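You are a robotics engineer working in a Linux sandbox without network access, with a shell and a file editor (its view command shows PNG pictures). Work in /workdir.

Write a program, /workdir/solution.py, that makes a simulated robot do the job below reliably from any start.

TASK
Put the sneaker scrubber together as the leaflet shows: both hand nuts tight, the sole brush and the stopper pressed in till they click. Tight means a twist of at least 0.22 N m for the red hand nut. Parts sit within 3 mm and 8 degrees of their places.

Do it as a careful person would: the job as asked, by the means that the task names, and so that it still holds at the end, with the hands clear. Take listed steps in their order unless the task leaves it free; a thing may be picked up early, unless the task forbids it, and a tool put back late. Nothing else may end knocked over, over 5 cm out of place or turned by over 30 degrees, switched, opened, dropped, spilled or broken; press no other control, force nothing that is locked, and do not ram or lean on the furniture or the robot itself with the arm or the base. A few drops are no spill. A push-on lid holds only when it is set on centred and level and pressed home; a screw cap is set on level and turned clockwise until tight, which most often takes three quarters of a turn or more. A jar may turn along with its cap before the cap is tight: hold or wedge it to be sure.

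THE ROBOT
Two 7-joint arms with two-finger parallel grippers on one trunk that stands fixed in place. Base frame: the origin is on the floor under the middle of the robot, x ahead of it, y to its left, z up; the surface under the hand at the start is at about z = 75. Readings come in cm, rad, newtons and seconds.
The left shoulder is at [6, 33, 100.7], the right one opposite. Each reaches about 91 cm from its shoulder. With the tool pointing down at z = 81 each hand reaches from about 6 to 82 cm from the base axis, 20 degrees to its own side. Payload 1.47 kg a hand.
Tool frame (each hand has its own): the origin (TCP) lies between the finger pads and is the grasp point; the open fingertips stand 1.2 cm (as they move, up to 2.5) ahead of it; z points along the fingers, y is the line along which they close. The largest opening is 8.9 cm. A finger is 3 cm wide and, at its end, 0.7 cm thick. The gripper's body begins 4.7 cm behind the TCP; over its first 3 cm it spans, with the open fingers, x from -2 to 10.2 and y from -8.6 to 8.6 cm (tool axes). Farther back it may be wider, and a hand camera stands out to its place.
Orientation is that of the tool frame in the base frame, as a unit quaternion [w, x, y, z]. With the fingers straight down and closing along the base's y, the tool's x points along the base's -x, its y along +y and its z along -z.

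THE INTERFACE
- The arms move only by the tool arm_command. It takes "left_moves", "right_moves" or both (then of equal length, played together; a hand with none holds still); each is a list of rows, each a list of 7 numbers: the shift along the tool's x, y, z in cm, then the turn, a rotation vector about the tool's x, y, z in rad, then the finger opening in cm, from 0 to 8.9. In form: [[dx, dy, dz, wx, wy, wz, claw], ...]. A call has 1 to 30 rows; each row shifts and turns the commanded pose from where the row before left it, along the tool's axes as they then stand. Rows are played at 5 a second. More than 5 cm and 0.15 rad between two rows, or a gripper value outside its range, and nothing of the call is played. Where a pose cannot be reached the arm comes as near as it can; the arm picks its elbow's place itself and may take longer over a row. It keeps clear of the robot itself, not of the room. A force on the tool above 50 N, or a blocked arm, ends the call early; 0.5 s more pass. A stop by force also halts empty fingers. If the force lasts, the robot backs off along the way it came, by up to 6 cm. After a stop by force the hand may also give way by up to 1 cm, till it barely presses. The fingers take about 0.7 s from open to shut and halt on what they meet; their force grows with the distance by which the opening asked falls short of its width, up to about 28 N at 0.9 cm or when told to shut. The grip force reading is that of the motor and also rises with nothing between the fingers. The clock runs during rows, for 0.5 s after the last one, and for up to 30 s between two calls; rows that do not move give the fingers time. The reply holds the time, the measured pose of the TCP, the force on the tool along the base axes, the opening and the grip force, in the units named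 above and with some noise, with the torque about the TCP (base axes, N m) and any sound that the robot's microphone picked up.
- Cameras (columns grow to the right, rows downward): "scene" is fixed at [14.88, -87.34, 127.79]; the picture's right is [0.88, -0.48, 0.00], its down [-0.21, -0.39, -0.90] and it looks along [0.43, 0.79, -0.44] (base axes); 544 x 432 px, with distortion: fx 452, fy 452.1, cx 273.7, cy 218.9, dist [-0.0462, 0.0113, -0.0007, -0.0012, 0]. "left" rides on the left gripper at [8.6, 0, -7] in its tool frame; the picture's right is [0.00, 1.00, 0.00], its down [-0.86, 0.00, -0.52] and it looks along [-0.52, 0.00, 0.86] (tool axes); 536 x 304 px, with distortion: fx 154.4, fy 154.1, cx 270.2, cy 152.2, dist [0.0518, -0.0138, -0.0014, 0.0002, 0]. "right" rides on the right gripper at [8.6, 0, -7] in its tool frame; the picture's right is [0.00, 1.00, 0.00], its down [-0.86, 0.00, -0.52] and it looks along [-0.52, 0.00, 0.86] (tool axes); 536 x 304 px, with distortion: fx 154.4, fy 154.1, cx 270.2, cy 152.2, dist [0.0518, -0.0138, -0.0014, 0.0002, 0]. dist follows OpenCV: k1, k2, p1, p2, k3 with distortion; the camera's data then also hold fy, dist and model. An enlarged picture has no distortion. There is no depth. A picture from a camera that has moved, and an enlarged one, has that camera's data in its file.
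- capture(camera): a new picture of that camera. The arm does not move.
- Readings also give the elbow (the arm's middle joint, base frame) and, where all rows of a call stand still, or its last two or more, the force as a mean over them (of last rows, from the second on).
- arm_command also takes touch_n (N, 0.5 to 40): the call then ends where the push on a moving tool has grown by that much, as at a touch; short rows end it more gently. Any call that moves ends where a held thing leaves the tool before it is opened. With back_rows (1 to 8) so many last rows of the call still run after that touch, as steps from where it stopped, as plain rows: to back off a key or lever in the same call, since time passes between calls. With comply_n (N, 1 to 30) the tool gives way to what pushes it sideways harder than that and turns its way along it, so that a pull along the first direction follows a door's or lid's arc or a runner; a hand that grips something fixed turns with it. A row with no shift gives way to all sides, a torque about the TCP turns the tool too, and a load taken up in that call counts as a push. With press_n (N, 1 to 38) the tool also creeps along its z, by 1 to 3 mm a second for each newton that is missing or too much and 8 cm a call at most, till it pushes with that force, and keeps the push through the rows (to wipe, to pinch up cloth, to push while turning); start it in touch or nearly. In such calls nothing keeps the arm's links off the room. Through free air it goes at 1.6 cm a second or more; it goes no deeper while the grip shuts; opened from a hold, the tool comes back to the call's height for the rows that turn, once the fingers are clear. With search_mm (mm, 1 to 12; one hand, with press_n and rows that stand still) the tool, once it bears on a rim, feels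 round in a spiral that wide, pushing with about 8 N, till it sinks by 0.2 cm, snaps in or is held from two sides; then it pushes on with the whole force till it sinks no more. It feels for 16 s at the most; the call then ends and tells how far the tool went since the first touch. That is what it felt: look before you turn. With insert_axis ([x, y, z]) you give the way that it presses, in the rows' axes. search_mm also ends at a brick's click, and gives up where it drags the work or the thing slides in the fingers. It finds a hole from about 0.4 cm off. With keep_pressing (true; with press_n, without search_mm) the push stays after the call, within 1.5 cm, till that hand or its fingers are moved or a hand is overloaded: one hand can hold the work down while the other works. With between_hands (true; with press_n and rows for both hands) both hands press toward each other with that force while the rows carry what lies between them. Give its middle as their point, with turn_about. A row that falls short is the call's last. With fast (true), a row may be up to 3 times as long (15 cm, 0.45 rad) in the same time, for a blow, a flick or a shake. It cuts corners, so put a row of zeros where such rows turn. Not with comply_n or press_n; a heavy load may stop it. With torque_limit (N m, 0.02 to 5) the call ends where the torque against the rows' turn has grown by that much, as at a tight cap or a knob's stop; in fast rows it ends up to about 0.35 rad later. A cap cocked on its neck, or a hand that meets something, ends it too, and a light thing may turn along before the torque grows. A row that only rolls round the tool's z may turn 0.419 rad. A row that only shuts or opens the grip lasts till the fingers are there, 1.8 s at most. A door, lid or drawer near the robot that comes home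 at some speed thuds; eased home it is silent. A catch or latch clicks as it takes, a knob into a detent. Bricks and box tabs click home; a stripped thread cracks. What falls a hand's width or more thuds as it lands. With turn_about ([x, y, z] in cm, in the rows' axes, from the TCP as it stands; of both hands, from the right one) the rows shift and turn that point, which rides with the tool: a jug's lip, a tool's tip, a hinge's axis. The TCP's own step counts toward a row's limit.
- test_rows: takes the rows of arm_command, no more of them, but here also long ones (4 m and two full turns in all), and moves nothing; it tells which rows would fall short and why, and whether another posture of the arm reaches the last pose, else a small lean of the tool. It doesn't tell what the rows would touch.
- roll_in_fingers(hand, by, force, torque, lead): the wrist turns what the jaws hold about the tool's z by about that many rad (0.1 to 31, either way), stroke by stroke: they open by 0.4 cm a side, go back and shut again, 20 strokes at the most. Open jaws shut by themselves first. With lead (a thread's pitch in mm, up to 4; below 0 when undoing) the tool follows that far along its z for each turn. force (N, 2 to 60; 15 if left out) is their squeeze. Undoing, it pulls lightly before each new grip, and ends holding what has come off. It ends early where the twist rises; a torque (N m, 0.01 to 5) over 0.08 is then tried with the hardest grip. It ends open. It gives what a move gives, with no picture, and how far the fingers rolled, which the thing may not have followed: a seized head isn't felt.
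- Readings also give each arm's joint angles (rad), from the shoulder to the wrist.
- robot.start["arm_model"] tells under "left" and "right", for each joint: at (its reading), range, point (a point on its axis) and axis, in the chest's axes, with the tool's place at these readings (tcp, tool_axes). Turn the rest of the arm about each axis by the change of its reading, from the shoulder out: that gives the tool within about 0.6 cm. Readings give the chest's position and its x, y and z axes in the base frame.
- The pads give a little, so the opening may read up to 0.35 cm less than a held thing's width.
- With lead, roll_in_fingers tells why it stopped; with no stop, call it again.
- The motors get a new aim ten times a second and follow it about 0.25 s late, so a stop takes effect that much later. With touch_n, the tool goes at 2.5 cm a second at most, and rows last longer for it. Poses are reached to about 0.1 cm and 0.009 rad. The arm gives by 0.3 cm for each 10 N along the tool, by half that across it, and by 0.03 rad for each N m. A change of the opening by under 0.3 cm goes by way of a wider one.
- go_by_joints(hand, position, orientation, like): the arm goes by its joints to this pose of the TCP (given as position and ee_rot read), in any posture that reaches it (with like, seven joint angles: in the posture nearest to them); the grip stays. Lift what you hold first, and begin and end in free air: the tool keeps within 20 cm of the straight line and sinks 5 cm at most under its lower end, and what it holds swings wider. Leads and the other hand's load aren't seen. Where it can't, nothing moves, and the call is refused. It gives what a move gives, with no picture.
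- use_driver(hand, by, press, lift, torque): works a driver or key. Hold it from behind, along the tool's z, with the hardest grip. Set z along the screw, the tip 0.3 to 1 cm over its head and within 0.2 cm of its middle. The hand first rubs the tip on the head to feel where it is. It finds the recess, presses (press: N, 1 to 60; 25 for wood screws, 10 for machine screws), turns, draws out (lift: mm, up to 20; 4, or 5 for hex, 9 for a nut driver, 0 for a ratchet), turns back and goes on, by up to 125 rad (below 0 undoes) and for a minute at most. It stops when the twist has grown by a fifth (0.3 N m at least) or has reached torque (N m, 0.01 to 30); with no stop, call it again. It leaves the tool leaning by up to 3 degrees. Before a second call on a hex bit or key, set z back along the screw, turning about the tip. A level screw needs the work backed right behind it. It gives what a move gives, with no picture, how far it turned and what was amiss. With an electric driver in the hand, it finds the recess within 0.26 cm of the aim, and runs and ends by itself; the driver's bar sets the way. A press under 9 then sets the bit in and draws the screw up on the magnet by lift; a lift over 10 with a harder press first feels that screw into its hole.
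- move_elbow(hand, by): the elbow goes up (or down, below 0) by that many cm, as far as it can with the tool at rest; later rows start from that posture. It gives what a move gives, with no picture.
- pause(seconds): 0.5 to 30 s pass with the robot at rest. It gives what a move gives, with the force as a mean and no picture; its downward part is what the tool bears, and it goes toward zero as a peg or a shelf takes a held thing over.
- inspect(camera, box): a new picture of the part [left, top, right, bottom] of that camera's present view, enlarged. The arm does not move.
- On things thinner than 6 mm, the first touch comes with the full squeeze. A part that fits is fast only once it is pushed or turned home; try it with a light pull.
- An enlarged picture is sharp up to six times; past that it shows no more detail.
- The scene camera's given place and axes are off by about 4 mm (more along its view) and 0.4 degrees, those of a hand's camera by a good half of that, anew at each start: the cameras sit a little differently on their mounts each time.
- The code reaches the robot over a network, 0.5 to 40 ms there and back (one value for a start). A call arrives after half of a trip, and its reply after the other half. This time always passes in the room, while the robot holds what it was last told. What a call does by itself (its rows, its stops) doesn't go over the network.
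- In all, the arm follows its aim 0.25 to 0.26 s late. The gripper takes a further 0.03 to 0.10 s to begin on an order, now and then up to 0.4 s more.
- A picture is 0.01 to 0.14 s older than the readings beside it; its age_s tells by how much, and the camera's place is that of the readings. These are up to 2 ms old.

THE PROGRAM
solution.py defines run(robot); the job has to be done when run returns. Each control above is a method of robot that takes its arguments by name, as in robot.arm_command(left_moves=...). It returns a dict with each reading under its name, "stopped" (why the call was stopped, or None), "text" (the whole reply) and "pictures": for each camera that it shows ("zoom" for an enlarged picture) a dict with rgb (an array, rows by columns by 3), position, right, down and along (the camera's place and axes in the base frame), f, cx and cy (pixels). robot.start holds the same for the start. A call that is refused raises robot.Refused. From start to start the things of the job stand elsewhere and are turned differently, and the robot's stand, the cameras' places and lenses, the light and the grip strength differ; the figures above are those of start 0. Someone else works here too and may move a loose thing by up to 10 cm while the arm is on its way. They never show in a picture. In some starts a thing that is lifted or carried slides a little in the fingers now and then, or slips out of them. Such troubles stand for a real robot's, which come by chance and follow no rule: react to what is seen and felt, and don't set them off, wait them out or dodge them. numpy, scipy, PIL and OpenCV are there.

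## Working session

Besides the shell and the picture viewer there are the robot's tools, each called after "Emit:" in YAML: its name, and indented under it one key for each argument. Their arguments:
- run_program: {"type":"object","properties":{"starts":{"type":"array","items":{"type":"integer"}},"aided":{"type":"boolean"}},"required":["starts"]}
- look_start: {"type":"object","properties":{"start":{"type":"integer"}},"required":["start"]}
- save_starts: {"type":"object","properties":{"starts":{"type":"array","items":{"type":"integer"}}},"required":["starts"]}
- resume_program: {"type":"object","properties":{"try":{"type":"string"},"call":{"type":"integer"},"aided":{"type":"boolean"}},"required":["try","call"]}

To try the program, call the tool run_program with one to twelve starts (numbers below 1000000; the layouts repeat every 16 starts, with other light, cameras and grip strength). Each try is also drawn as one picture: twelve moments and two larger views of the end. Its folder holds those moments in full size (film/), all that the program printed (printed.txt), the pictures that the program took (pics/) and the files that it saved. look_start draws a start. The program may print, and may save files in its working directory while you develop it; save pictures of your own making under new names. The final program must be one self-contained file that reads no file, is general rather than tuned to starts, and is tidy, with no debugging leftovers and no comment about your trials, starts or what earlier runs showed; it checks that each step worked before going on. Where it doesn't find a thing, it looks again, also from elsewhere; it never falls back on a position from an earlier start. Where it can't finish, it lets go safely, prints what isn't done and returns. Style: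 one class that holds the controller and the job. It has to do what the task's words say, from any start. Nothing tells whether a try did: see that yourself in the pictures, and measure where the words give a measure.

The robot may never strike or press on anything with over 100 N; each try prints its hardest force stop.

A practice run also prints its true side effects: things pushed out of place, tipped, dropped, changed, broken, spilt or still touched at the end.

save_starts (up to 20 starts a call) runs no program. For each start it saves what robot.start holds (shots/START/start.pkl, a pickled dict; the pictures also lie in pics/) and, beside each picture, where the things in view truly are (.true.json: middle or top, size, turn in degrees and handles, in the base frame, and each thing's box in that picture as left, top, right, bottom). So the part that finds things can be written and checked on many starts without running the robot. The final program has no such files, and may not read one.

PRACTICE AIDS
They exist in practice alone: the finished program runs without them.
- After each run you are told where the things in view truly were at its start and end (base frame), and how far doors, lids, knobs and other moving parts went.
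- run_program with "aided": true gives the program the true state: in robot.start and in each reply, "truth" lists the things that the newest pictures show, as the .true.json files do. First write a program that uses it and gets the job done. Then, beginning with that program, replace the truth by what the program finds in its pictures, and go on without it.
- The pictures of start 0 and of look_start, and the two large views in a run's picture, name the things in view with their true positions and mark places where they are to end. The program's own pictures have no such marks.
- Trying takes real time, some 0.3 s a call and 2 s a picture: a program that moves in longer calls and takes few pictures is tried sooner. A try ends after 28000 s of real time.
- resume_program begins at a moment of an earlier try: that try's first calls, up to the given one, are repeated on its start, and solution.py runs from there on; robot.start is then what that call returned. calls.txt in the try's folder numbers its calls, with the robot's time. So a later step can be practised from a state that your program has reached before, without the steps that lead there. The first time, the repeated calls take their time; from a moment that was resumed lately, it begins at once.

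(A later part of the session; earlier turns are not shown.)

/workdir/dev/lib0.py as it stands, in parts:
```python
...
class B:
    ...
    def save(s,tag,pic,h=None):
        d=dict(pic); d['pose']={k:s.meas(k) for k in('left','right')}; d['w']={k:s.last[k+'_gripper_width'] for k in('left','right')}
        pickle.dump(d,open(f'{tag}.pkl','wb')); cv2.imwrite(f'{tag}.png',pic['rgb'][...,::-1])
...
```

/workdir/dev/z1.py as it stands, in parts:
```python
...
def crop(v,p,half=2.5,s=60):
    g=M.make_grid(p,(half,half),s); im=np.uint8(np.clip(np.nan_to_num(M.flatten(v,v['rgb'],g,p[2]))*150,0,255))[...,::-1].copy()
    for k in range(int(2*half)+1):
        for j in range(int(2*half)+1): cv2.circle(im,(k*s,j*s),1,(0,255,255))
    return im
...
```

Emit:
run_program:
  starts: [32,34,35,38,39,40,41,42,43,44,46,47]

```text
start 32: the program ran to its end; ended at 1217 s after 709 calls; force stops 0; side effects: none; picture: runs/025_start32/film.png
truly, at the start (base frame, cm): scrubber base middle [69.9, -5.7, 85.0], turned -95.0 degrees; orange splash ring middle [42.6, -16.0, 75.5], turned 163.0 degrees; orange splash ring middle [76.4, 18.5, 75.5], turned -110.0 degrees; black brush middle [63.4, 21.0, 76.6], turned -91.0 degrees; black brush middle [70.4, -45.1, 76.6], turned -89.0 degrees; yellow brush middle [46.5, -41.5, 76.6], turned 170.0 degrees; yellow brush middle [47.7, 35.5, 76.6], turned -61.0 degrees; blue spacer middle [44.9, -5.6, 75.9], turned -98.0 degrees; blue spacer middle [74.8, -25.4, 75.9], turned -158.0 degrees; white brush middle [47.4, 21.6, 76.6], turned -160.0 degrees; white brush middle [64.6, -32.5, 76.6], turned -94.0 degrees; steel clamp ring middle [47.4, -25.0, 75.4], turned -125.0 degrees; steel clamp ring middle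 [72.3, 28.8, 75.4], turned -160.0 degrees; red hand nut middle [46.7, 7.2, 76.2], turned 43.0 degrees; red hand nut middle [81.6, -22.0, 76.2], turned 17.0 degrees; green sole brush middle [51.6, -13.7, 76.5], turned -21.0 degrees
truly, at the end (base frame, cm): scrubber base middle [70.0, -5.7, 85.0], turned -95.0 degrees; orange splash ring middle [69.1, -14.9, 80.9], turned 142.0 degrees; orange splash ring middle [70.8, 3.4, 80.9], turned -98.0 degrees; black brush middle [70.8, 3.4, 83.0], turned -97.0 degrees; black brush middle [69.1, -14.9, 83.0], turned -37.0 degrees; yellow brush middle [69.1, -14.9, 86.2], turned -155.0 degrees; yellow brush middle [70.8, 3.4, 86.2], turned -96.0 degrees; blue spacer middle [70.8, 3.4, 88.6], turned -96.0 degrees; blue spacer middle [69.1, -14.9, 88.6], turned -157.0 degrees; white brush middle [70.8, 3.4, 91.1], turned 143.0 degrees; white brush middle [69.1, -14.9, 91.1], turned -98.0 degrees; steel clamp ring middle [69.2, -14.9, 93.1], turned -97.0 degrees; steel clamp ring middle [70.8, 3.4, 93.1], turned 143.0 degrees; red hand nut middle [70.8, 3.4, 94.7], turned -58.0 degrees; red hand nut middle [69.1, -14.9, 94.7], turned -88.0 degrees; green sole brush middle [71.4, -5.9, 81.5], turned -95.0 degrees
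yellow brush: stopped in row 10 (right hand): the held thing left the tool; the commanded pose is now the measured one
yellow brush: the grip missed
yellow brush: stopped in row 19 (left hand): the held thing left the tool; the commanded pose is now the measured one
The scrubber is assembled.

start 34: the program ran to its end; ended at 1093 s after 604 calls; force stops 0; side effects: none; picture: runs/025_start34/film.png
truly, at the start (base frame, cm): scrubber base middle [66.3, -7.2, 85.0], turned -93.0 degrees; orange splash ring middle [54.7, 7.6, 75.5], turned -103.0 degrees; orange splash ring middle [59.3, 38.8, 75.5], turned -178.0 degrees; black brush middle [59.4, 22.5, 76.6], turned -111.0 degrees; black brush middle [55.0, -29.3, 76.6], turned 11.0 degrees; yellow brush middle [39.0, -16.1, 76.6], turned 95.0 degrees; yellow brush middle [45.7, 41.1, 76.6], turned 79.0 degrees; blue spacer middle [37.2, 19.6, 75.9], turned -134.0 degrees; blue spacer middle [73.1, -29.1, 75.9], turned -45.0 degrees; white brush middle [45.9, 22.3, 76.6], turned -80.0 degrees; white brush middle [42.5, -38.0, 76.6], turned -11.0 degrees; steel clamp ring middle [50.1, -5.9, 75.4], turned -24.0 degrees; steel clamp ring middle [72.0, 32.5, 75.4], turned 120.0 degrees; red hand nut middle [41.5, 30.7, 76.2], turned -6.0 degrees; red hand nut middle [55.0, -19.3, 76.2], turned -105.0 degrees; green sole brush middle [42.4, 5.8, 76.5], turned 68.0 degrees
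truly, at the end (base frame, cm): scrubber base middle [66.3, -7.2, 85.0], turned -93.0 degrees; orange splash ring middle [65.8, -16.4, 80.9], turned -157.0 degrees; orange splash ring middle [66.8, 2.0, 80.9], turned 147.0 degrees; black brush middle [66.8, 2.0, 83.0], turned -155.0 degrees; black brush middle [65.9, -16.4, 83.0], turned 25.0 degrees; yellow brush middle [65.9, -16.4, 86.2], turned 86.0 degrees; yellow brush middle [66.8, 2.0, 86.2], turned 26.0 degrees; blue spacer middle [66.7, 2.0, 88.7], turned -155.0 degrees; blue spacer middle [65.8, -16.4, 88.6], turned -35.0 degrees; white brush middle [66.7, 2.0, 91.1], turned -95.0 degrees; white brush middle [65.9, -16.4, 91.1], turned 25.0 degrees; steel clamp ring middle [65.9, -16.4, 93.1], turned -35.0 degrees; steel clamp ring middle [66.8, 1.9, 93.1], turned 85.0 degrees; red hand nut middle [66.8, 2.0, 94.7], turned -132.0 degrees; red hand nut middle [65.8, -16.4, 94.7], turned 146.0 degrees; green sole brush middle [67.7, -7.3, 81.5], turned 87.0 degrees
steel ring: stopped in row 12 (left hand): the held thing left the tool; the commanded pose is now the measured one
The scrubber is assembled.

start 35: the program ran to its end; ended at 1081 s after 607 calls; force stops 0; side effects: none; picture: runs/025_start35/film.png
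truly, at the start (base frame, cm): scrubber base middle [64.4, -3.0, 85.0], turned -94.0 degrees; orange splash ring middle [49.6, 7.5, 75.5], turned -84.0 degrees; orange splash ring middle [76.2, 17.4, 75.5], turned 132.0 degrees; black brush middle [62.6, 20.8, 76.6], turned 6.0 degrees; black brush middle [56.2, -45.0, 76.6], turned 90.0 degrees; yellow brush middle [46.8, -30.8, 76.6], turned -66.0 degrees; yellow brush middle [53.0, 33.4, 76.6], turned -130.0 degrees; blue spacer middle [64.6, 32.0, 75.9], turned -173.0 degrees; blue spacer middle [65.5, -42.7, 75.9], turned 36.0 degrees; white brush middle [49.7, 16.3, 76.6], turned -84.0 degrees; white brush middle [66.4, -27.0, 76.6], turned -123.0 degrees; steel clamp ring middle [52.8, -1.1, 75.4], turned 159.0 degrees; steel clamp ring middle [84.2, 24.8, 75.4], turned 149.0 degrees; red hand nut middle [42.0, 17.7, 76.2], turned -169.0 degrees; red hand nut middle [79.6, -44.9, 76.2], turned -31.0 degrees; green sole brush middle [49.1, -15.9, 76.5], turned -17.0 degrees
truly, at the end (base frame, cm): scrubber base middle [64.4, -3.0, 85.0], turned -94.0 degrees; orange splash ring middle [63.7, -12.2, 80.9], turned -94.0 degrees; orange splash ring middle [65.0, 6.1, 80.9], turned 84.0 degrees; black brush middle [65.0, 6.1, 83.0], turned -35.0 degrees; black brush middle [63.7, -12.2, 83.0], turned 143.0 degrees; yellow brush middle [63.7, -12.2, 86.2], turned -35.0 degrees; yellow brush middle [65.0, 6.1, 86.2], turned -156.0 degrees; blue spacer middle [65.0, 6.1, 88.6], turned 144.0 degrees; blue spacer middle [63.7, -12.2, 88.6], turned 84.0 degrees; white brush middle [65.0, 6.1, 91.1], turned -100.0 degrees; white brush middle [63.7, -12.2, 91.1], turned -94.0 degrees; steel clamp ring middle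 [63.7, -12.3, 93.1], turned 143.0 degrees; steel clamp ring middle [65.0, 6.1, 93.1], turned 145.0 degrees; red hand nut middle [65.0, 6.2, 94.7], turned 90.0 degrees; red hand nut middle [63.7, -12.2, 94.7], turned -99.0 degrees; green sole brush middle [65.8, -3.1, 81.5], turned -94.0 degrees
stopper: the grip missed
The scrubber is assembled.

start 38: the program ran to its end; ended at 1115 s after 619 calls; force stops 0; side effects: none; picture: runs/025_start38/film.png
truly, at the start (base frame, cm): scrubber base middle [51.1, -5.8, 85.0], turned -89.0 degrees; orange splash ring middle [27.3, -19.3, 75.5], turned 168.0 degrees; orange splash ring middle [57.8, 32.1, 75.5], turned 110.0 degrees; black brush middle [48.6, 16.8, 76.6], turned -65.0 degrees; black brush middle [56.9, -43.3, 76.6], turned -46.0 degrees; yellow brush middle [33.8, -30.4, 76.6], turned -97.0 degrees; yellow brush middle [36.2, 29.4, 76.6], turned -152.0 degrees; blue spacer middle [37.1, -18.5, 75.9], turned -96.0 degrees; blue spacer middle [56.2, -25.5, 75.9], turned 42.0 degrees; white brush middle [37.1, 17.8, 76.6], turned -82.0 degrees; white brush middle [45.2, -30.4, 76.6], turned -99.0 degrees; steel clamp ring middle [33.9, 6.1, 75.4], turned -161.0 degrees; steel clamp ring middle [58.5, 15.8, 75.4], turned -116.0 degrees; red hand nut middle [64.8, 23.5, 76.2], turned -146.0 degrees; red hand nut middle [41.3, -43.4, 76.2], turned 75.0 degrees; green sole brush middle [35.8, -11.0, 76.5], turned 102.0 degrees
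truly, at the end (base frame, cm): scrubber base middle [51.1, -5.8, 85.0], turned -89.0 degrees; orange splash ring middle [51.2, -15.0, 80.9], turned -148.0 degrees; orange splash ring middle [51.0, 3.3, 80.9], turned 29.0 degrees; black brush middle [51.0, 3.3, 83.0], turned -91.0 degrees; black brush middle [51.2, -15.0, 83.0], turned -30.0 degrees; yellow brush middle [51.3, -15.0, 86.2], turned -89.0 degrees; yellow brush middle [51.0, 3.4, 86.1], turned 149.0 degrees; blue spacer middle [51.0, 3.4, 88.6], turned -32.0 degrees; blue spacer middle [51.2, -15.1, 88.7], turned 89.0 degrees; white brush middle [51.0, 3.4, 91.1], turned -91.0 degrees; white brush middle [51.2, -15.0, 91.2], turned -91.0 degrees; steel clamp ring middle [51.3, -15.0, 93.1], turned 150.0 degrees; steel clamp ring middle [51.0, 3.3, 93.1], turned -151.0 degrees; red hand nut middle [51.0, 3.4, 94.7], turned 63.0 degrees; red hand nut middle [51.2, -15.0, 94.7], turned 23.0 degrees; green sole brush middle [52.5, -5.8, 81.5], turned -89.0 degrees
orange ring: stopped in row 7 (left hand): the held thing left the tool; the commanded pose is now the measured one
The scrubber is assembled.

start 39: the program ran to its end; ended at 1031 s after 564 calls; force stops 0; side effects: none; picture: runs/025_start39/film.png
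truly, at the start (base frame, cm): scrubber base middle [48.5, -9.2, 85.0], turned -88.0 degrees; orange splash ring middle [31.5, -13.0, 75.5], turned 36.0 degrees; orange splash ring middle [72.6, 21.2, 75.5], turned 116.0 degrees; black brush middle [48.1, 15.7, 76.6], turned -92.0 degrees; black brush middle [33.2, -43.7, 76.6], turned 132.0 degrees; yellow brush middle [34.3, -24.9, 76.6], turned -57.0 degrees; yellow brush middle [40.0, 27.4, 76.6], turned -96.0 degrees; blue spacer middle [61.6, -7.3, 75.9], turned -19.0 degrees; blue spacer middle [61.9, -41.8, 75.9], turned 21.0 degrees; white brush middle [34.4, 9.7, 76.6], turned -83.0 degrees; white brush middle [50.9, -35.1, 76.6], turned 163.0 degrees; steel clamp ring middle [50.4, -47.1, 75.4], turned -94.0 degrees; steel clamp ring middle [53.0, 25.0, 75.4], turned -112.0 degrees; red hand nut middle [56.7, 13.0, 76.2], turned -45.0 degrees; red hand nut middle [62.4, -25.6, 76.2], turned -77.0 degrees; green sole brush middle [30.7, -3.1, 76.5], turned 54.0 degrees
truly, at the end (base frame, cm): scrubber base middle [48.5, -9.2, 85.0], turned -89.0 degrees; orange splash ring middle [48.8, -18.4, 80.9], turned 29.0 degrees; orange splash ring middle [48.3, 0.0, 80.9], turned 92.0 degrees; black brush middle [48.3, 0.0, 83.0], turned -90.0 degrees; black brush middle [48.8, -18.4, 83.0], turned 149.0 degrees; yellow brush middle [48.8, -18.4, 86.2], turned -29.0 degrees; yellow brush middle [48.3, 0.0, 86.2], turned -152.0 degrees; blue spacer middle [48.3, 0.0, 88.6], turned 29.0 degrees; blue spacer middle [48.8, -18.4, 88.7], turned 90.0 degrees; white brush middle [48.3, 0.0, 91.1], turned -90.0 degrees; white brush middle [48.8, -18.4, 91.1], turned 150.0 degrees; steel clamp ring middle [48.8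, -18.3, 93.1], turned -89.0 degrees; steel clamp ring middle [48.4, 0.0, 93.1], turned -151.0 degrees; red hand nut middle [48.3, 0.0, 94.7], turned -150.0 degrees; red hand nut middle [48.8, -18.4, 94.7], turned -141.0 degrees; green sole brush middle [49.9, -9.2, 81.5], turned -89.0 degrees
The scrubber is assembled.

start 40: the program ran to its end; ended at 1034 s after 568 calls; force stops 0; side effects: none; picture: runs/025_start40/film.png
truly, at the start (base frame, cm): scrubber base middle [54.1, -3.8, 85.0], turned -88.0 degrees; orange splash ring middle [31.8, -15.3, 75.5], turned 128.0 degrees; orange splash ring middle [49.2, 31.6, 75.5], turned 93.0 degrees; black brush middle [47.9, 18.7, 76.6], turned 55.0 degrees; black brush middle [40.3, -40.8, 76.6], turned -113.0 degrees; yellow brush middle [35.4, -24.9, 76.6], turned -99.0 degrees; yellow brush middle [31.9, 31.1, 76.6], turned -67.0 degrees; blue spacer middle [37.3, -0.2, 75.9], turned 103.0 degrees; blue spacer middle [30.2, -39.9, 75.9], turned -106.0 degrees; white brush middle [34.4, 12.5, 76.6], turned 90.0 degrees; white brush middle [54.0, -36.0, 76.6], turned 109.0 degrees; steel clamp ring middle [47.8, -23.4, 75.4], turned 105.0 degrees; steel clamp ring middle [41.6, 34.9, 75.4], turned 92.0 degrees; red hand nut middle [58.9, 15.4, 76.2], turned 121.0 degrees; red hand nut middle [68.2, -33.9, 76.2], turned -23.0 degrees; green sole brush middle [32.5, -7.6, 76.5], turned 91.0 degrees
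truly, at the end (base frame, cm): scrubber base middle [54.0, -3.8, 85.0], turned -88.0 degrees; orange splash ring middle [54.4, -12.9, 80.9], turned 151.0 degrees; orange splash ring middle [53.7, 5.4, 80.9], turned 31.0 degrees; black brush middle [53.7, 5.4, 83.0], turned 31.0 degrees; black brush middle [54.4, -13.0, 83.0], turned -88.0 degrees; yellow brush middle [54.4, -13.0, 86.1], turned -89.0 degrees; yellow brush middle [53.7, 5.4, 86.2], turned -149.0 degrees; blue spacer middle [53.7, 5.4, 88.7], turned 90.0 degrees; blue spacer middle [54.4, -13.0, 88.6], turned -30.0 degrees; white brush middle [53.7, 5.4, 91.1], turned 88.0 degrees; white brush middle [54.4, -13.0, 91.1], turned 152.0 degrees; steel clamp ring middle [54.5, -13.0, 93.1], turned 89.0 degrees; steel clamp ring middle [53.8, 5.4, 93.1], turned 29.0 degrees; red hand nut middle [53.7, 5.4, 94.7], turned 37.0 degrees; red hand nut middle [54.4, -13.0, 94.7], turned -106.0 degrees; green sole brush middle [55.4, -3.7, 81.5], turned -88.0 degrees
The scrubber is assembled.

start 41: the program ran to its end; ended at 540 s after 298 calls; force stops 0; side effects: none; picture: runs/025_start41/film.png
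truly, at the start (base frame, cm): scrubber base middle [61.0, -6.0, 85.0], turned -90.0 degrees; orange splash ring middle [39.7, -18.2, 75.5], turned -19.0 degrees; orange splash ring middle [68.8, 15.0, 75.5], turned -137.0 degrees; black brush middle [56.0, 17.2, 76.6], turned -68.0 degrees; black brush middle [53.0, -41.6, 76.6], turned -100.0 degrees; yellow brush middle [42.2, -27.6, 76.6], turned -79.0 degrees; yellow brush middle [49.1, 29.3, 76.6], turned 10.0 degrees; blue spacer middle [75.4, -9.6, 75.9], turned 114.0 degrees; blue spacer middle [64.2, -43.5, 75.9], turned 130.0 degrees; white brush middle [43.1, 14.8, 76.6], turned -161.0 degrees; white brush middle [53.6, -30.1, 76.6], turned 161.0 degrees; steel clamp ring middle [41.4, -44.8, 75.4], turned -161.0 degrees; steel clamp ring middle [71.4, 27.5, 75.4], turned -95.0 degrees; red hand nut middle [47.2, -9.9, 76.2], turned 173.0 degrees; red hand nut middle [46.6, -17.1, 76.2], turned -129.0 degrees; green sole brush middle [48.4, -2.1, 76.5], turned 1.0 degrees
truly, at the end (base frame, cm): scrubber base middle [61.0, -6.0, 85.0], turned -90.0 degrees; orange splash ring middle [39.7, -18.2, 75.5], turned -19.0 degrees; orange splash ring middle [68.8, 15.0, 75.5], turned -137.0 degrees; black brush middle [56.0, 17.2, 76.6], turned -68.0 degrees; black brush middle [53.0, -41.6, 76.6], turned -100.0 degrees; yellow brush middle [42.2, -27.6, 76.6], turned -79.0 degrees; yellow brush middle [49.1, 29.3, 76.6], turned 10.0 degrees; blue spacer middle [75.4, -9.6, 75.9], turned 114.0 degrees; blue spacer middle [64.2, -43.5, 75.9], turned 130.0 degrees; white brush middle [43.1, 14.8, 76.6], turned -161.0 degrees; white brush middle [53.6, -30.1, 76.6], turned 161.0 degrees; steel clamp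 ring middle [41.4, -44.8, 75.4], turned -161.0 degrees; steel clamp ring middle [71.4, 27.5, 75.4], turned -95.0 degrees; red hand nut middle [47.2, -9.9, 76.2], turned 173.0 degrees; red hand nut middle [46.6, -17.1, 76.2], turned -129.0 degrees; green sole brush middle [41.6, -1.5, 76.5], turned -180.0 degrees
sole brush: stopped in row 8 (right hand): the held thing left the tool; the commanded pose is now the measured one
sole brush: it did not click
sole brush: it did not click
sole brush: it did not click
sole brush: it did not click
Not done: sole brush, orange ring, orange ring, black brush, black brush, yellow brush, yellow brush, blue spacer, blue spacer, white brush, white brush, steel ring, steel ring, hand nut, hand nut

start 42: the program ran to its end; ended at 1104 s after 633 calls; force stops 0; side effects: none; picture: runs/025_start42/film.png
truly, at the start (base frame, cm): scrubber base middle [67.7, -5.7, 85.0], turned 92.0 degrees; orange splash ring middle [50.4, -20.3, 75.5], turned 175.0 degrees; orange splash ring middle [80.6, 21.0, 75.5], turned 156.0 degrees; black brush middle [57.2, 16.2, 76.6], turned -70.0 degrees; black brush middle [54.7, -41.0, 76.6], turned 162.0 degrees; yellow brush middle [41.8, -42.2, 76.6], turned 25.0 degrees; yellow brush middle [53.5, 31.0, 76.6], turned -151.0 degrees; blue spacer middle [40.5, 0.8, 75.9], turned -97.0 degrees; blue spacer middle [70.8, -44.4, 75.9], turned -46.0 degrees; white brush middle [42.4, 20.1, 76.6], turned -84.0 degrees; white brush middle [60.1, -29.1, 76.6], turned -104.0 degrees; steel clamp ring middle [48.0, -13.3, 75.4], turned -55.0 degrees; steel clamp ring middle [63.3, 27.2, 75.4], turned 108.0 degrees; red hand nut middle [36.7, 6.8, 76.2], turned 0.0 degrees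; red hand nut middle [50.9, -28.9, 76.2], turned 28.0 degrees; green sole brush middle [52.6, 0.4, 76.5], turned 104.0 degrees
truly, at the end (base frame, cm): scrubber base middle [67.7, -5.7, 85.0], turned 92.0 degrees; orange splash ring middle [68.1, -14.9, 80.9], turned -149.0 degrees; orange splash ring middle [67.3, 3.5, 80.9], turned 151.0 degrees; black brush middle [67.3, 3.5, 83.0], turned -89.0 degrees; black brush middle [68.1, -14.9, 83.0], turned -150.0 degrees; yellow brush middle [68.1, -14.9, 86.2], turned 92.0 degrees; yellow brush middle [67.3, 3.5, 86.2], turned 152.0 degrees; blue spacer middle [67.3, 3.5, 88.6], turned -89.0 degrees; blue spacer middle [68.0, -14.9, 88.7], turned -30.0 degrees; white brush middle [67.3, 3.5, 91.1], turned -91.0 degrees; white brush middle [68.1, -14.9, 91.1], turned -90.0 degrees; steel clamp ring middle [68.1, -14.8, 93.1], turned -31.0 degrees; steel clamp ring middle [67.3, 3.5, 93.1], turned 92.0 degrees; red hand nut middle [67.3, 3.5, 94.7], turned -107.0 degrees; red hand nut middle [68.1, -14.9, 94.7], turned -38.0 degrees; green sole brush middle [66.3, -5.8, 81.5], turned 92.0 degrees
black brush: it is not where it was
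The scrubber is assembled.

start 43: the program ran to its end; ended at 1116 s after 638 calls; force stops 0; side effects: none; picture: runs/025_start43/film.png
truly, at the start (base frame, cm): scrubber base middle [66.0, -1.0, 85.0], turned -90.0 degrees; orange splash ring middle [46.1, -7.9, 75.5], turned 25.0 degrees; orange splash ring middle [82.4, 31.2, 75.5], turned 77.0 degrees; black brush middle [72.9, 21.4, 76.6], turned -98.0 degrees; black brush middle [75.7, -34.0, 76.6], turned 180.0 degrees; yellow brush middle [48.8, -23.6, 76.6], turned -87.0 degrees; yellow brush middle [53.8, 42.6, 76.6], turned 119.0 degrees; blue spacer middle [49.1, 9.3, 75.9], turned 41.0 degrees; blue spacer middle [76.3, -0.1, 75.9], turned -77.0 degrees; white brush middle [45.2, 18.5, 76.6], turned -106.0 degrees; white brush middle [62.4, -28.3, 76.6], turned -131.0 degrees; steel clamp ring middle [55.0, -3.0, 75.4], turned 84.0 degrees; steel clamp ring middle [63.9, 37.4, 75.4], turned -176.0 degrees; red hand nut middle [55.6, -14.6, 76.2], turned 73.0 degrees; red hand nut middle [77.8, -16.1, 76.2], turned -133.0 degrees; green sole brush middle [44.9, 0.8, 76.5], turned -1.0 degrees
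truly, at the end (base frame, cm): scrubber base middle [66.0, -1.0, 85.0], turned -90.0 degrees; orange splash ring middle [66.0, -10.2, 80.9], turned 29.0 degrees; orange splash ring middle [66.0, 8.2, 80.9], turned 28.0 degrees; black brush middle [66.0, 8.2, 83.0], turned -153.0 degrees; black brush middle [66.0, -10.2, 83.0], turned -152.0 degrees; yellow brush middle [66.0, -10.2, 86.2], turned -91.0 degrees; yellow brush middle [66.0, 8.2, 86.1], turned 89.0 degrees; blue spacer middle [66.0, 8.2, 88.6], turned 27.0 degrees; blue spacer middle [66.0, -10.2, 88.6], turned -92.0 degrees; white brush middle [66.0, 8.2, 91.1], turned -151.0 degrees; white brush middle [66.0, -10.2, 91.1], turned -93.0 degrees; steel clamp ring middle [66.0, -10.2, 93.1], turned 87.0 degrees; steel clamp ring middle [65.9, 8.2, 93.1], turned 147.0 degrees; red hand nut middle [66.0, 8.2, 94.7], turned -10.0 degrees; red hand nut middle [66.0, -10.2, 94.7], turned 125.0 degrees; green sole brush middle [67.4, -1.0, 81.5], turned -90.0 degrees
sole brush: it is not where it was
The scrubber is assembled.

start 44: the program ran to its end; ended at 1039 s after 584 calls; force stops 0; side effects: none; picture: runs/025_start44/film.png
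truly, at the start (base frame, cm): scrubber base middle [49.6, -6.7, 85.0], turned 96.0 degrees; orange splash ring middle [36.5, -4.3, 75.5], turned -180.0 degrees; orange splash ring middle [55.6, 16.6, 75.5], turned -108.0 degrees; black brush middle [65.1, 32.2, 76.6], turned 44.0 degrees; black brush middle [38.3, -41.4, 76.6], turned 105.0 degrees; yellow brush middle [51.9, -41.8, 76.6], turned 142.0 degrees; yellow brush middle [49.7, 35.4, 76.6], turned -49.0 degrees; blue spacer middle [38.0, 10.6, 75.9], turned 8.0 degrees; blue spacer middle [62.2, -13.4, 75.9], turned 95.0 degrees; white brush middle [28.6, 22.4, 76.6], turned -91.0 degrees; white brush middle [49.4, -30.8, 76.6], turned -89.0 degrees; steel clamp ring middle [63.7, -36.9, 75.4], turned 73.0 degrees; steel clamp ring middle [40.4, 20.7, 75.4], turned -93.0 degrees; red hand nut middle [36.2, -11.5, 76.2], turned 94.0 degrees; red hand nut middle [61.5, 3.0, 76.2], turned -42.0 degrees; green sole brush middle [32.6, 3.2, 76.5], turned -71.0 degrees
truly, at the end (base frame, cm): scrubber base middle [49.5, -6.7, 85.0], turned 96.0 degrees; orange splash ring middle [50.5, -15.9, 80.9], turned 154.0 degrees; orange splash ring middle [48.6, 2.5, 80.9], turned -146.0 degrees; black brush middle [48.6, 2.4, 83.0], turned -25.0 degrees; black brush middle [50.5, -15.8, 83.0], turned 153.0 degrees; yellow brush middle [50.5, -15.8, 86.1], turned 153.0 degrees; yellow brush middle [48.6, 2.5, 86.2], turned -86.0 degrees; blue spacer middle [48.6, 2.5, 88.6], turned -26.0 degrees; blue spacer middle [50.5, -15.8, 88.6], turned 93.0 degrees; white brush middle [48.6, 2.5, 91.1], turned -146.0 degrees; white brush middle [50.5, -15.9, 91.1], turned -86.0 degrees; steel clamp ring middle [50.5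, -15.8, 93.1], turned 93.0 degrees; steel clamp ring middle [48.7, 2.5, 93.1], turned -145.0 degrees; red hand nut middle [50.4, -15.8, 94.7], turned -23.0 degrees; red hand nut middle [48.6, 2.5, 94.7], turned -144.0 degrees; green sole brush middle [48.1, -6.8, 81.5], turned -84.0 degrees
The scrubber is assembled.

start 46: the program ran to its end; ended at 1377 s after 763 calls; force stops 0; side effects: none; picture: runs/025_start46/film.png
truly, at the start (base frame, cm): scrubber base middle [66.6, -7.5, 85.0], turned -90.0 degrees; orange splash ring middle [43.1, -15.7, 75.5], turned 62.0 degrees; orange splash ring middle [63.3, 20.6, 75.5], turned -153.0 degrees; black brush middle [52.2, 16.7, 76.6], turned -82.0 degrees; black brush middle [52.6, -19.5, 76.6], turned 90.0 degrees; yellow brush middle [55.0, -38.9, 76.6], turned -32.0 degrees; yellow brush middle [56.7, 33.1, 76.6], turned -139.0 degrees; blue spacer middle [80.8, 17.3, 75.9], turned 21.0 degrees; blue spacer middle [45.0, -39.1, 75.9], turned -31.0 degrees; white brush middle [51.1, 5.0, 76.6], turned 51.0 degrees; white brush middle [70.7, -46.1, 76.6], turned -38.0 degrees; steel clamp ring middle [71.4, -30.4, 75.4], turned 166.0 degrees; steel clamp ring middle [71.6, 18.2, 75.4], turned -40.0 degrees; red hand nut middle [42.0, 4.3, 76.2], turned -28.0 degrees; red hand nut middle [77.8, -16.0, 76.2], turned 126.0 degrees; green sole brush middle [51.8, -8.4, 76.5], turned -96.0 degrees
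truly, at the end (base frame, cm): scrubber base middle [66.6, -7.5, 85.0], turned -90.0 degrees; orange splash ring middle [66.5, -16.7, 80.9], turned 29.0 degrees; orange splash ring middle [66.5, 1.7, 80.9], turned -152.0 degrees; black brush middle [66.6, 1.7, 83.0], turned -92.0 degrees; black brush middle [66.6, -16.8, 83.0], turned 88.0 degrees; yellow brush middle [66.6, -16.8, 86.1], turned -33.0 degrees; yellow brush middle [66.5, 1.6, 86.2], turned -152.0 degrees; blue spacer middle [66.6, 1.6, 88.6], turned -32.0 degrees; blue spacer middle [66.6, -16.8, 88.6], turned 27.0 degrees; white brush middle [66.6, 1.6, 91.1], turned 28.0 degrees; white brush middle [66.6, -16.7, 91.1], turned 87.0 degrees; steel clamp ring middle [66.6, -16.7, 93.1], turned -153.0 degrees; steel clamp ring middle [66.6, 1.6, 93.1], turned -34.0 degrees; red hand nut middle [66.6, 1.7, 94.7], turned -127.0 degrees; red hand nut middle [66.6, -16.7, 94.7], turned 10.0 degrees; green sole brush middle [68.0, -7.5, 81.5], turned -90.0 degrees
stopper: stopped in row 12 (right hand): the held thing left the tool; the commanded pose is now the measured one
stopper: it is not where it was
stopper: it is not where it was
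white brush: stopped in row 10 (right hand): the held thing left the tool; the commanded pose is now the measured one
The scrubber is assembled.

start 47: the program ran to its end; ended at 1201 s after 656 calls; force stops 0; side effects: none; picture: runs/025_start47/film.png
truly, at the start (base frame, cm): scrubber base middle [51.0, -6.0, 85.0], turned -90.0 degrees; orange splash ring middle [36.8, -18.3, 75.5], turned 72.0 degrees; orange splash ring middle [58.3, 18.8, 75.5], turned 123.0 degrees; black brush middle [46.8, 16.1, 76.6], turned -76.0 degrees; black brush middle [48.5, -40.3, 76.6], turned 93.0 degrees; yellow brush middle [33.1, -33.6, 76.6], turned -23.0 degrees; yellow brush middle [37.6, 29.9, 76.6], turned 30.0 degrees; blue spacer middle [37.7, 8.1, 75.9], turned -43.0 degrees; blue spacer middle [68.1, -25.1, 75.9], turned 35.0 degrees; white brush middle [35.0, 16.5, 76.6], turned -73.0 degrees; white brush middle [44.6, -28.0, 76.6], turned -106.0 degrees; steel clamp ring middle [39.6, -4.4, 75.4], turned 9.0 degrees; steel clamp ring middle [49.1, 33.8, 75.4], turned 14.0 degrees; red hand nut middle [29.0, 24.4, 76.2], turned -86.0 degrees; red hand nut middle [61.7, -0.4, 76.2], turned -15.0 degrees; green sole brush middle [31.5, -1.1, 76.5], turned -46.0 degrees
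truly, at the end (base frame, cm): scrubber base middle [51.0, -6.0, 85.0], turned -90.0 degrees; orange splash ring middle [51.0, -15.2, 80.9], turned 90.0 degrees; orange splash ring middle [51.0, 3.2, 80.9], turned 89.0 degrees; black brush middle [51.0, 3.2, 83.0], turned -92.0 degrees; black brush middle [51.0, -15.2, 83.0], turned 87.0 degrees; yellow brush middle [51.0, -15.2, 86.2], turned 29.0 degrees; yellow brush middle [51.0, 3.2, 86.2], turned -32.0 degrees; blue spacer middle [51.0, 3.2, 88.6], turned -32.0 degrees; blue spacer middle [51.0, -15.2, 88.6], turned 88.0 degrees; white brush middle [51.0, 3.2, 91.1], turned -96.0 degrees; white brush middle [51.0, -15.2, 91.1], turned -90.0 degrees; steel clamp ring middle [51.1, -15.2, 93.1], turned -32.0 degrees; steel clamp ring middle [51.0, 3.2, 93.1], turned -32.0 degrees; red hand nut middle [51.0, 3.2, 94.7], turned 135.0 degrees; red hand nut middle [51.0, -15.2, 94.7], turned -148.0 degrees; green sole brush middle [52.4, -6.0, 81.5], turned 90.0 degrees
stopper: it is not where it was
yellow brush: stopped in row 7 (right hand): the held thing left the tool; the commanded pose is now the measured one
The scrubber is assembled.
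```

```bash
cd /workdir && ls runs/025_start41 runs/025_start41/film && ls runs/025_start41/pics | wc -l && ls runs/025_start41/pics | grep png | tr '\n' ' ' && cut -c1-200 runs/025_start41/calls.txt | sed -n 55,200p
```

```text
runs/025_start41:
calls.txt
film
film.png
pics
printed.txt
solution.py

runs/025_start41/film:
00_0s.png
01_24s.png
02_49s.png
03_78s.png
04_104s.png
05_132s.png
06_174s.png
07_226s.png
08_283s.png
09_351s.png
10_438s.png
11_540s.png
132
000_left.png 000_right.png 000_scene.png 007_zoom.png 010_zoom.png 012_zoom.png 016_zoom.png 018_zoom.png 021_zoom.png 023_zoom.png 025_zoom.png 028_zoom.png 031_zoom.png 033_zoom.png 036_zoom.png 038_zoom.png 043_zoom.png 046_zoom.png 048_zoom.png 051_zoom.png 058_zoom.png 063_zoom.png 070_zoom.png 080_zoom.png 084_zoom.png 088_zoom.png 098_zoom.png 100_zoom.png 105_zoom.png 110_zoom.png 122_zoom.png 124_zoom.png 129_zoom.png 133_zoom.png 140_zoom.png 157_zoom.png 159_zoom.png 164_zoom.png 168_zoom.png 179_zoom.png 181_zoom.png 186_zoom.png 190_zoom.png 197_zoom.png 213_zoom.png 215_zoom.png 220_zoom.png 224_zoom.png 235_zoom.png 237_zoom.png 241_zoom.png 245_zoom.png 252_zoom.png 268_zoom.png 270_zoom.png 274_zoom.png 278_zoom.png 289_zoom.png 291_zoom.png 295_zoom.png 299_zoom.png 306_zoom.png 321_zoom.png 323_zoom.png 328_zoom.png 332_zoom.png 55 93.4 s arm_command
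56 93.4 s inspect
57 94.5 s arm_command
58 97.8 s arm_command
59 100.6 s arm_command
60 101.5 s arm_command
61 103.6 s arm_command
62 104.3 s arm_command
63 106.2 s go_by_joints
64 106.2 s inspect
65 106.4 s test_rows
66 109.9 s arm_command
67 109.9 s inspect
68 110.0 s test_rows
69 110.7 s arm_command
70 113.2 s arm_command
71 113.2 s inspect
72 116.5 s arm_command
73 117.8 s arm_command
74 119.9 s arm_command
75 121.0 s arm_command
76 121.9 s arm_command
77 122.6 s arm_command
78 125.5 s go_by_joints
79 125.5 s inspect
80 128.3 s arm_command
81 128.3 s inspect
82 131.6 s go_by_joints
83 132.2 s test_rows
84 135.7 s arm_command
85 135.7 s inspect
86 135.9 s test_rows
87 136.7 s arm_command
88 145.2 s arm_command
89 145.2 s inspect
90 148.5 s arm_command
91 149.8 s arm_command
92 153.2 s arm_command
93 155.2 s arm_command
94 158.2 s arm_command
95 159.1 s arm_command
96 161.6 s arm_command
97 162.3 s arm_command
98 163.9 s go_by_joints
99 163.9 s inspect
100 166.6 s arm_command
101 166.6 s inspect
102 169.9 s go_by_joints
103 170.0 s test_rows
104 174.3 s arm_command
105 174.3 s inspect
106 174.3 s test_rows
107 175.0 s arm_command
108 177.5 s arm_command
109 177.5 s inspect
110 180.8 s arm_command
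111 182.3 s arm_command
112 187.0 s arm_command
113 190.2 s arm_command
114 193.1 s arm_command
115 193.1 s inspect
116 194.4 s arm_command
117 198.5 s arm_command
118 206.8 s arm_command
119 213.3 s arm_command
120 214.8 s arm_command
121 219.1 s arm_command
122 219.8 s arm_command
123 222.7 s arm_command
124 223.6 s arm_command
125 226.1 s arm_command
126 227.3 s arm_command
127 228.0 s arm_command
128 229.9 s go_by_joints
129 229.9 s inspect
130 232.7 s arm_command
131 232.7 s inspect
132 235.1 s go_by_joints
133 235.8 s test_rows
134 238.5 s arm_command
135 238.5 s inspect
136 238.8 s test_rows
137 239.5 s arm_command
138 242.0 s arm_command
139 242.0 s inspect
140 245.3 s arm_command
141 247.1 s arm_command
142 249.4 s arm_command
143 251.3 s arm_command
144 254.4 s arm_command
145 255.3 s arm_command
146 257.8 s arm_command
147 258.5 s arm_command
148 260.2 s go_by_joints
149 260.2 s inspect
150 262.9 s arm_command
151 262.9 s inspect
152 266.4 s go_by_joints
153 266.5 s test_rows
154 270.8 s arm_command
155 270.8 s inspect
156 270.8 s test_rows
157 271.5 s arm_command
158 274.0 s arm_command
159 274.1 s inspect
160 277.4 s arm_command
161 278.7 s arm_command
162 283.2 s arm_command
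163 285.7 s arm_command
164 287.8 s arm_command
165 287.8 s inspect
166 289.1 s arm_command
167 293.3 s arm_command
168 298.8 s arm_command
169 305.3 s arm_command
170 307.0 s arm_command
171 311.3 s arm_command
172 312.0 s arm_command
173 314.9 s arm_command
174 315.9 s arm_command
175 318.5 s arm_command
176 319.7 s arm_command
177 320.4 s arm_command
178 322.9 s go_by_joints
179 322.9 s inspect
180 325.6 s arm_command
181 325.6 s inspect
182 328.1 s go_by_joints
183 328.8 s test_rows
184 331.6 s arm_command
185 331.6 s inspect
186 331.9 s test_rows
187 332.6 s arm_command
188 335.1 s arm_command
189 335.1 s inspect
190 338.4 s arm_command
191 339.9 s arm_command
192 342.2 s arm_command
193 344.3 s arm_command
194 347.2 s arm_command
195 348.1 s arm_command
196 350.6 s arm_command
197 351.3 s arm_command
198 352.9 s go_by_joints
199 352.9 s inspect
200 355.6 s arm_command
```

View /workdir/runs/025_start41/film.png

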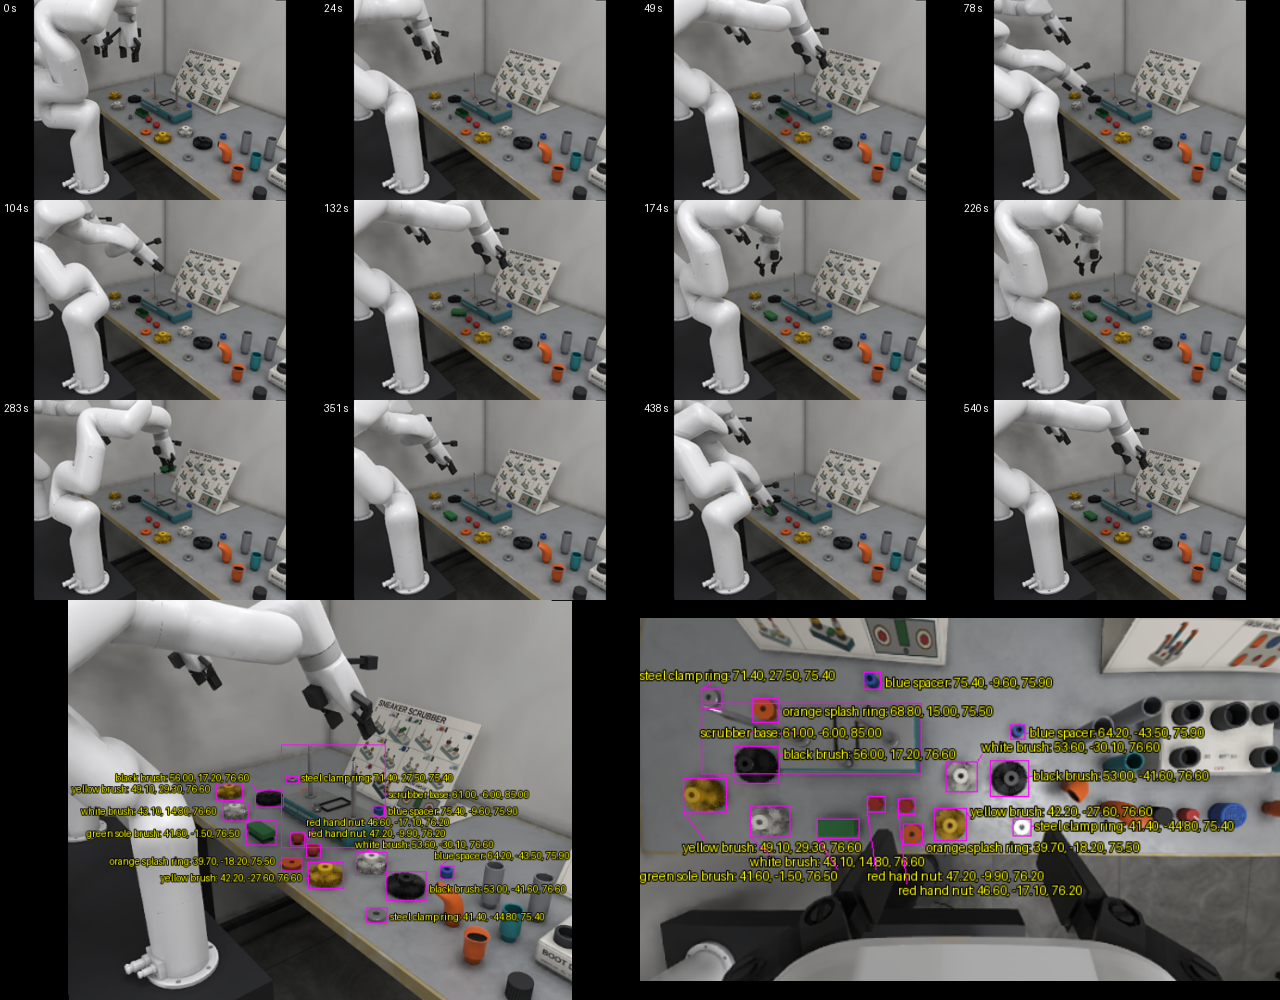

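```bash
cd /workdir && python3 -c "
from PIL import Image, ImageDraw
names=['070','080','084','088','100','105','110','124','129','133','140','159','164','168','197','252']
W,H=420,240
im=Image.new('RGB',(4*W,4*H))
for i,n in enumerate(names):
    a=Image.open(f'runs/025_start41/pics/{n}_zoom.png').convert('RGB').resize((W,H))
    ImageDraw.Draw(a).text((4,4),n,fill=(255,255,0))
    im.paste(a,((i%4)*W,(i//4)*H))
im.save('/tmp/s41.png')
"
```

```text
(no output)
```

View /tmp/s41.png

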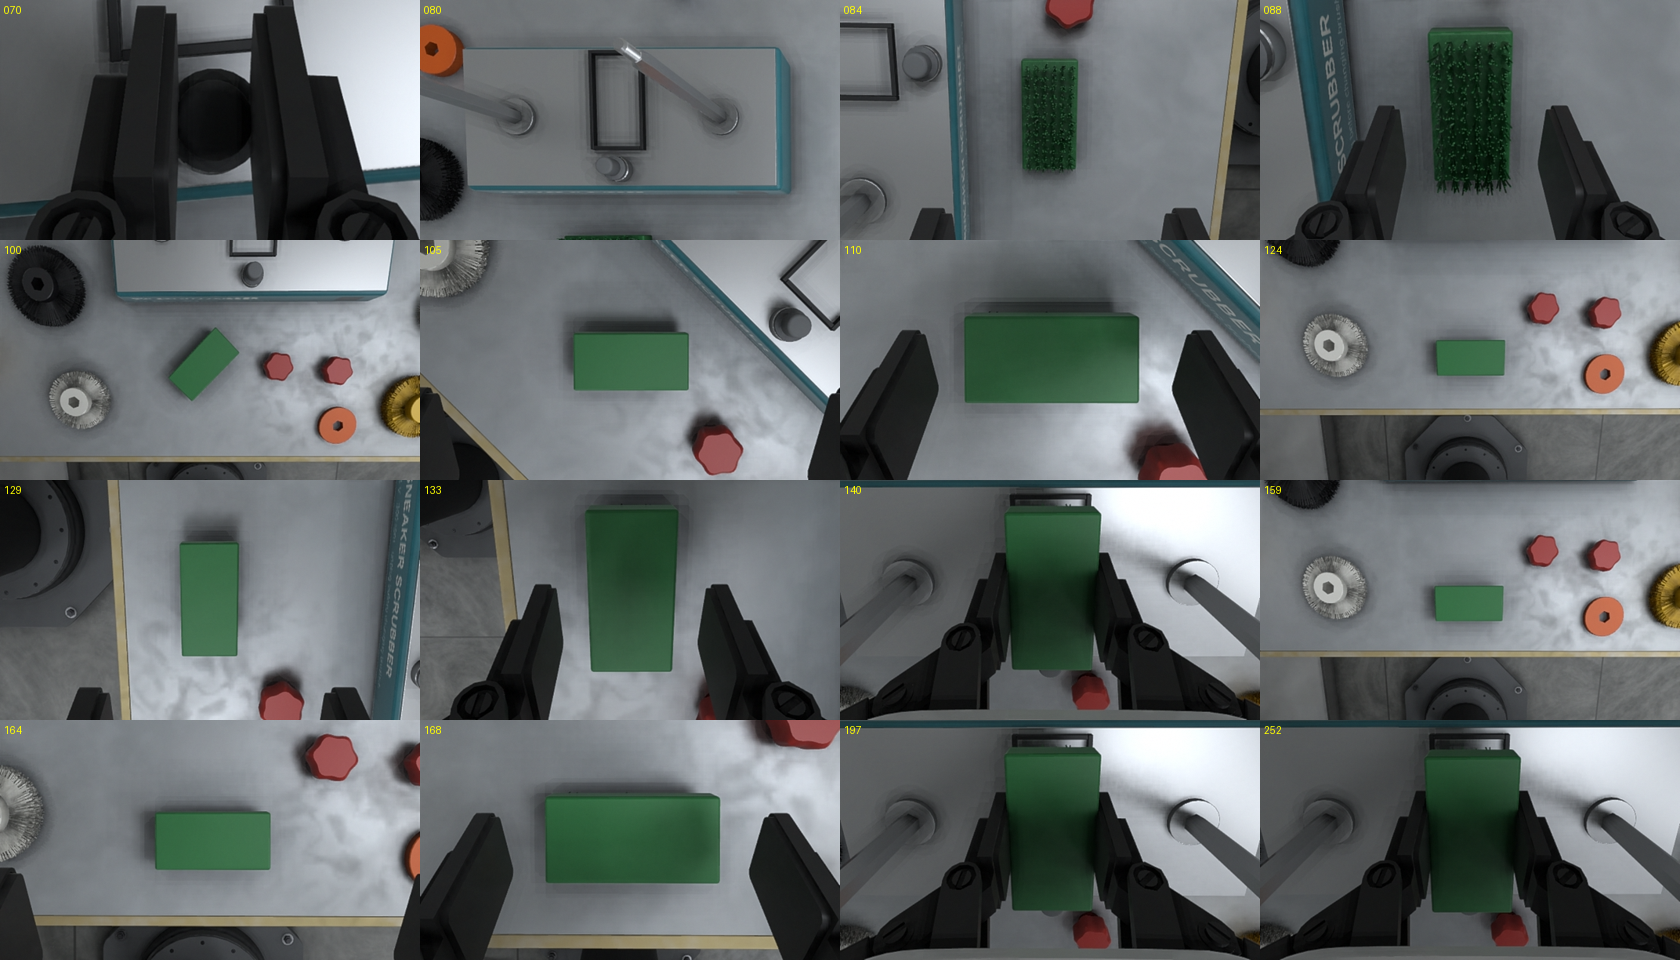

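```bash
cd /workdir && python3 -c "
from PIL import Image, ImageDraw
import glob
S=[32,34,35,38,39,40,42,43,44,46,47]
W,H=480,360
im=Image.new('RGB',(4*W,3*H))
for i,s in enumerate(S):
    f=sorted(glob.glob(f'runs/025_start{s}/film/*.png'))[-1]
    a=Image.open(f).convert('RGB'); w,h=a.size
    a=a.crop((int(w*.3),int(h*.2),w,int(h*.86))).resize((W,H),Image.LANCZOS)
    ImageDraw.Draw(a).text((4,4),str(s),fill=(255,255,0))
    im.paste(a,((i%4)*W,(i//4)*H))
im.save('/tmp/ends.png')
"; cat dev/hook.py; ls dev; ls runs | tr '\n' ' '; cat runs/025_start41/pics/105_zoom.json
```

```text
# ======== development hook ========
import pickle, time as _time
np.set_printoptions(precision=2, suppress=True, linewidth=200)
_log = open('log.txt', 'w')
def _p(job, *a): print('%7.1f' % job.reading['time'], '#%d' % job.robot.n, *a, file=_log, flush=True)
class _Robot:
    def __init__(s, r): s.r = r; s.start = r.start; s.Refused = r.Refused; s.n = 0; s.truth = r.start.get('truth')
    def __getattr__(s, name):
        def call(**k):
            s.n += 1
            try: out = getattr(s.r, name)(**k)
            except s.Refused as e: _p(s.job, 'REFUSED', name, e); raise
            if out.get('truth'): s.truth = out['truth']
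            ex = [l.replace('the force on the tool changed by as much as was asked','TOUCH').split('; the commanded')[0][:170] for l in out['text'].split('\n') if l and not l.startswith(('left_', 'right_', 'chest', 'time', 'stops so', 'every row', 'left joints', 'right joints'))]
            if ex and name != 'inspect': _p(s.job, '   >', name, ex)
            return out
        return call
def _wrap(name, after):
    f = getattr(ScrubberAssembly, name)
    def g(s, *a, **k):
        try: r = f(s, *a, **k)
        except RuntimeError as e:
            if not hasattr(e, 'told'): e.told = 1; _p(s, '!!! SETBACK in', name, e, [s.reading[h + '_gripper_width'] for h in HANDS])
            raise
        after(s, r, *a); return r
    setattr(ScrubberAssembly, name, g)
def _snap(s, v, *a):
    d = dict(v); d['white'] = s.white[v['hand']]; d['rgb'] = np.uint8(np.round(v['rgb'] * d['white'])); d['truth'] = s.robot.truth
    d['base'] = s.base; d['mounts'] = s.mounts
    pickle.dump(d, open('v%04d.pkl' % s.robot.n, 'wb'))
def _spot(s, r, hand, kind, point, *a):
    pickle.dump((kind.name, point, a), open('s%04d.pkl' % s.robot.n, 'wb'))
    _p(s, '  spot', kind.name, point, *((r.at - point, 'yaw %.1f score %.2f' % (np.degrees(r.yaw), r.score), ['', 'LYING', 'INVERTED'][r.rest]) if r else ('NONE',)))
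def _state(tag):
    def f(s, r, *a):
        h = s.route.hand
        _p(s, ' ', tag, s.held_at() - (to_world(s.base, s.todo[0][1]) if s.base is not None else 0), 'F', s.sense(h, 'force'), 'w', s.sense(h, 'gripper_width'), 'q', s.sense(h, 'joint angles'))
    return f
def _choose(s, r, *a): _p(s, 'route', r.kind.name, r.hand + 'T' * (r.posture is s.TUCKED), *([] if not r.posture else ['dq %.2f' % abs(s.sense(r.hand, 'joint angles') - r.posture).max()]), 'cost %.1f' % r.cost, 'tilt/pick/put', np.degrees([r.tilt, r.pick, r.put]).round(), '' if getattr(r, 'final', 1) else ('DETOUR', to_world(s.base, r.place)))
def _survey(s, r, *a):
    if len(a[0]) > 1: _p(s, 'base', s.base, 'leaflet', s.leaflet, s.mounts)
    _p(s, [(p.kind.name, *p.at[:2].round(1).tolist(), round(float(p.score), 2)) for p in s.parts])
def _save(s, r, *a):
    if not r: return
    d = {k: v for k, v in s.__dict__.items() if k not in ('robot', 'route', 'parts', 'todo', 'reading', 'snags')}
    d['parts'] = [dict(p._asdict(), kind=p.kind.name) for p in s.parts]; d['left'] = len(s.todo) - 1
    pickle.dump(d, open('state%04d.pkl' % s.robot.n, 'wb')); _p(s, 'DONE', a[0].name)
_wrap('snap', _snap); _wrap('spot', _spot); _wrap('examine', _spot); _wrap('choose', _choose); _wrap('note_parts', _survey); _wrap('install', _save)
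for _n in ('line_up', 'thread', 'press', 'screw'): _wrap(_n, _state(_n))
def _bring(s, r, *a):
    if not r: _p(s, '     stop at', s.held_at() - s.target(0), 'F', s.sense(s.route.hand, 'force'))
_wrap('bring', _bring); _wrap('twist', lambda s, r: _p(s, '      twist %.2f' % r, 'w', s.sense(s.route.hand, 'gripper_width')))
_wrap('sweep', lambda s, r, *a: len(a) > 1 and _p(s, '   sweep %.2f' % (s.turned[s.route.place] / TURN), 'z %.2f' % s.held_at()[2], 'T', s.sense(s.route.hand, 'ft_torque'), 'F', s.sense(s.route.hand, 'force'), 'w', s.sense(s.route.hand, 'gripper_width'), s.sense(s.route.hand, 'joint angles')))
_fit = fit_base
def fit_base(views, base, *a):
    r = _fit(views, base, *a); print('          fit_base', (r[0] - base) * [1, 1, 57.3], r[2], file=_log); return r
_init = ScrubberAssembly.__init__
def _newinit(s, robot):
    r = _Robot(robot); r.job = s; _init(s, r); pickle.dump(r.truth, open('truth.pkl', 'wb'))
ScrubberAssembly.__init__ = _newinit
RUNS
cal.py
cal_inc.py
chain.py
e1.py
e2.py
e3.py
e4.py
e5.py
e6.py
e7.py
e8.py
ed.py
hook.py
kin.py
lib0.py
main.py
moved.py
rescore.py
show.py
stats.py
tp.py
tv.py
tw.py
util.py
why.py
why2.py
wr.py
x_drop.py
x_tumble.py
x_wrist.py
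z1.py
z2.py
z3.py
z4.py
z5.py
z6.py
z7.py
z8.py
z9.py
002_start2 003_start2 004_start2 005_start2 006_start0 006_start10 006_start11 006_start12 006_start14 006_start15 006_start4 006_start7 007_start0 007_start7 008_start2 009_start1 010_start1 011_start1 012_start1 013_start21 014_start16 014_start17 014_start20 014_start23 014_start25 014_start27 014_start28 014_start30 015_start11 016_start18 016_start19 016_start20 016_start27 016_start28 016_start30 017_start19 017_start22 017_start28 017_start30 018_start24 018_start26 018_start29 018_start31 018_start33 018_start36 018_start37 019_start0 019_start1 019_start10 019_start2 019_start4 019_start7 020_start0 020_start4 020_start7 021_start0 021_start10 021_start4 021_start7 022_start2 022_start4 022_start7 023_start33 023_start45 024_start33 024_start45 025_start32 025_start34 025_start35 025_start38 025_start39 025_start40 025_start41 025_start42 025_start43 025_start44 025_start46 025_start47 {"position": [50.08, 2.3, 110.64], "right": [0.7066, -0.7076, 0.0027], "down": [-0.7075, -0.7065, 0.0177], "along": [-0.0106, -0.0144, -0.9998], "f": 607.5, "cx": 255.5, "cy": 92.1, "age_s": 0.11}
```

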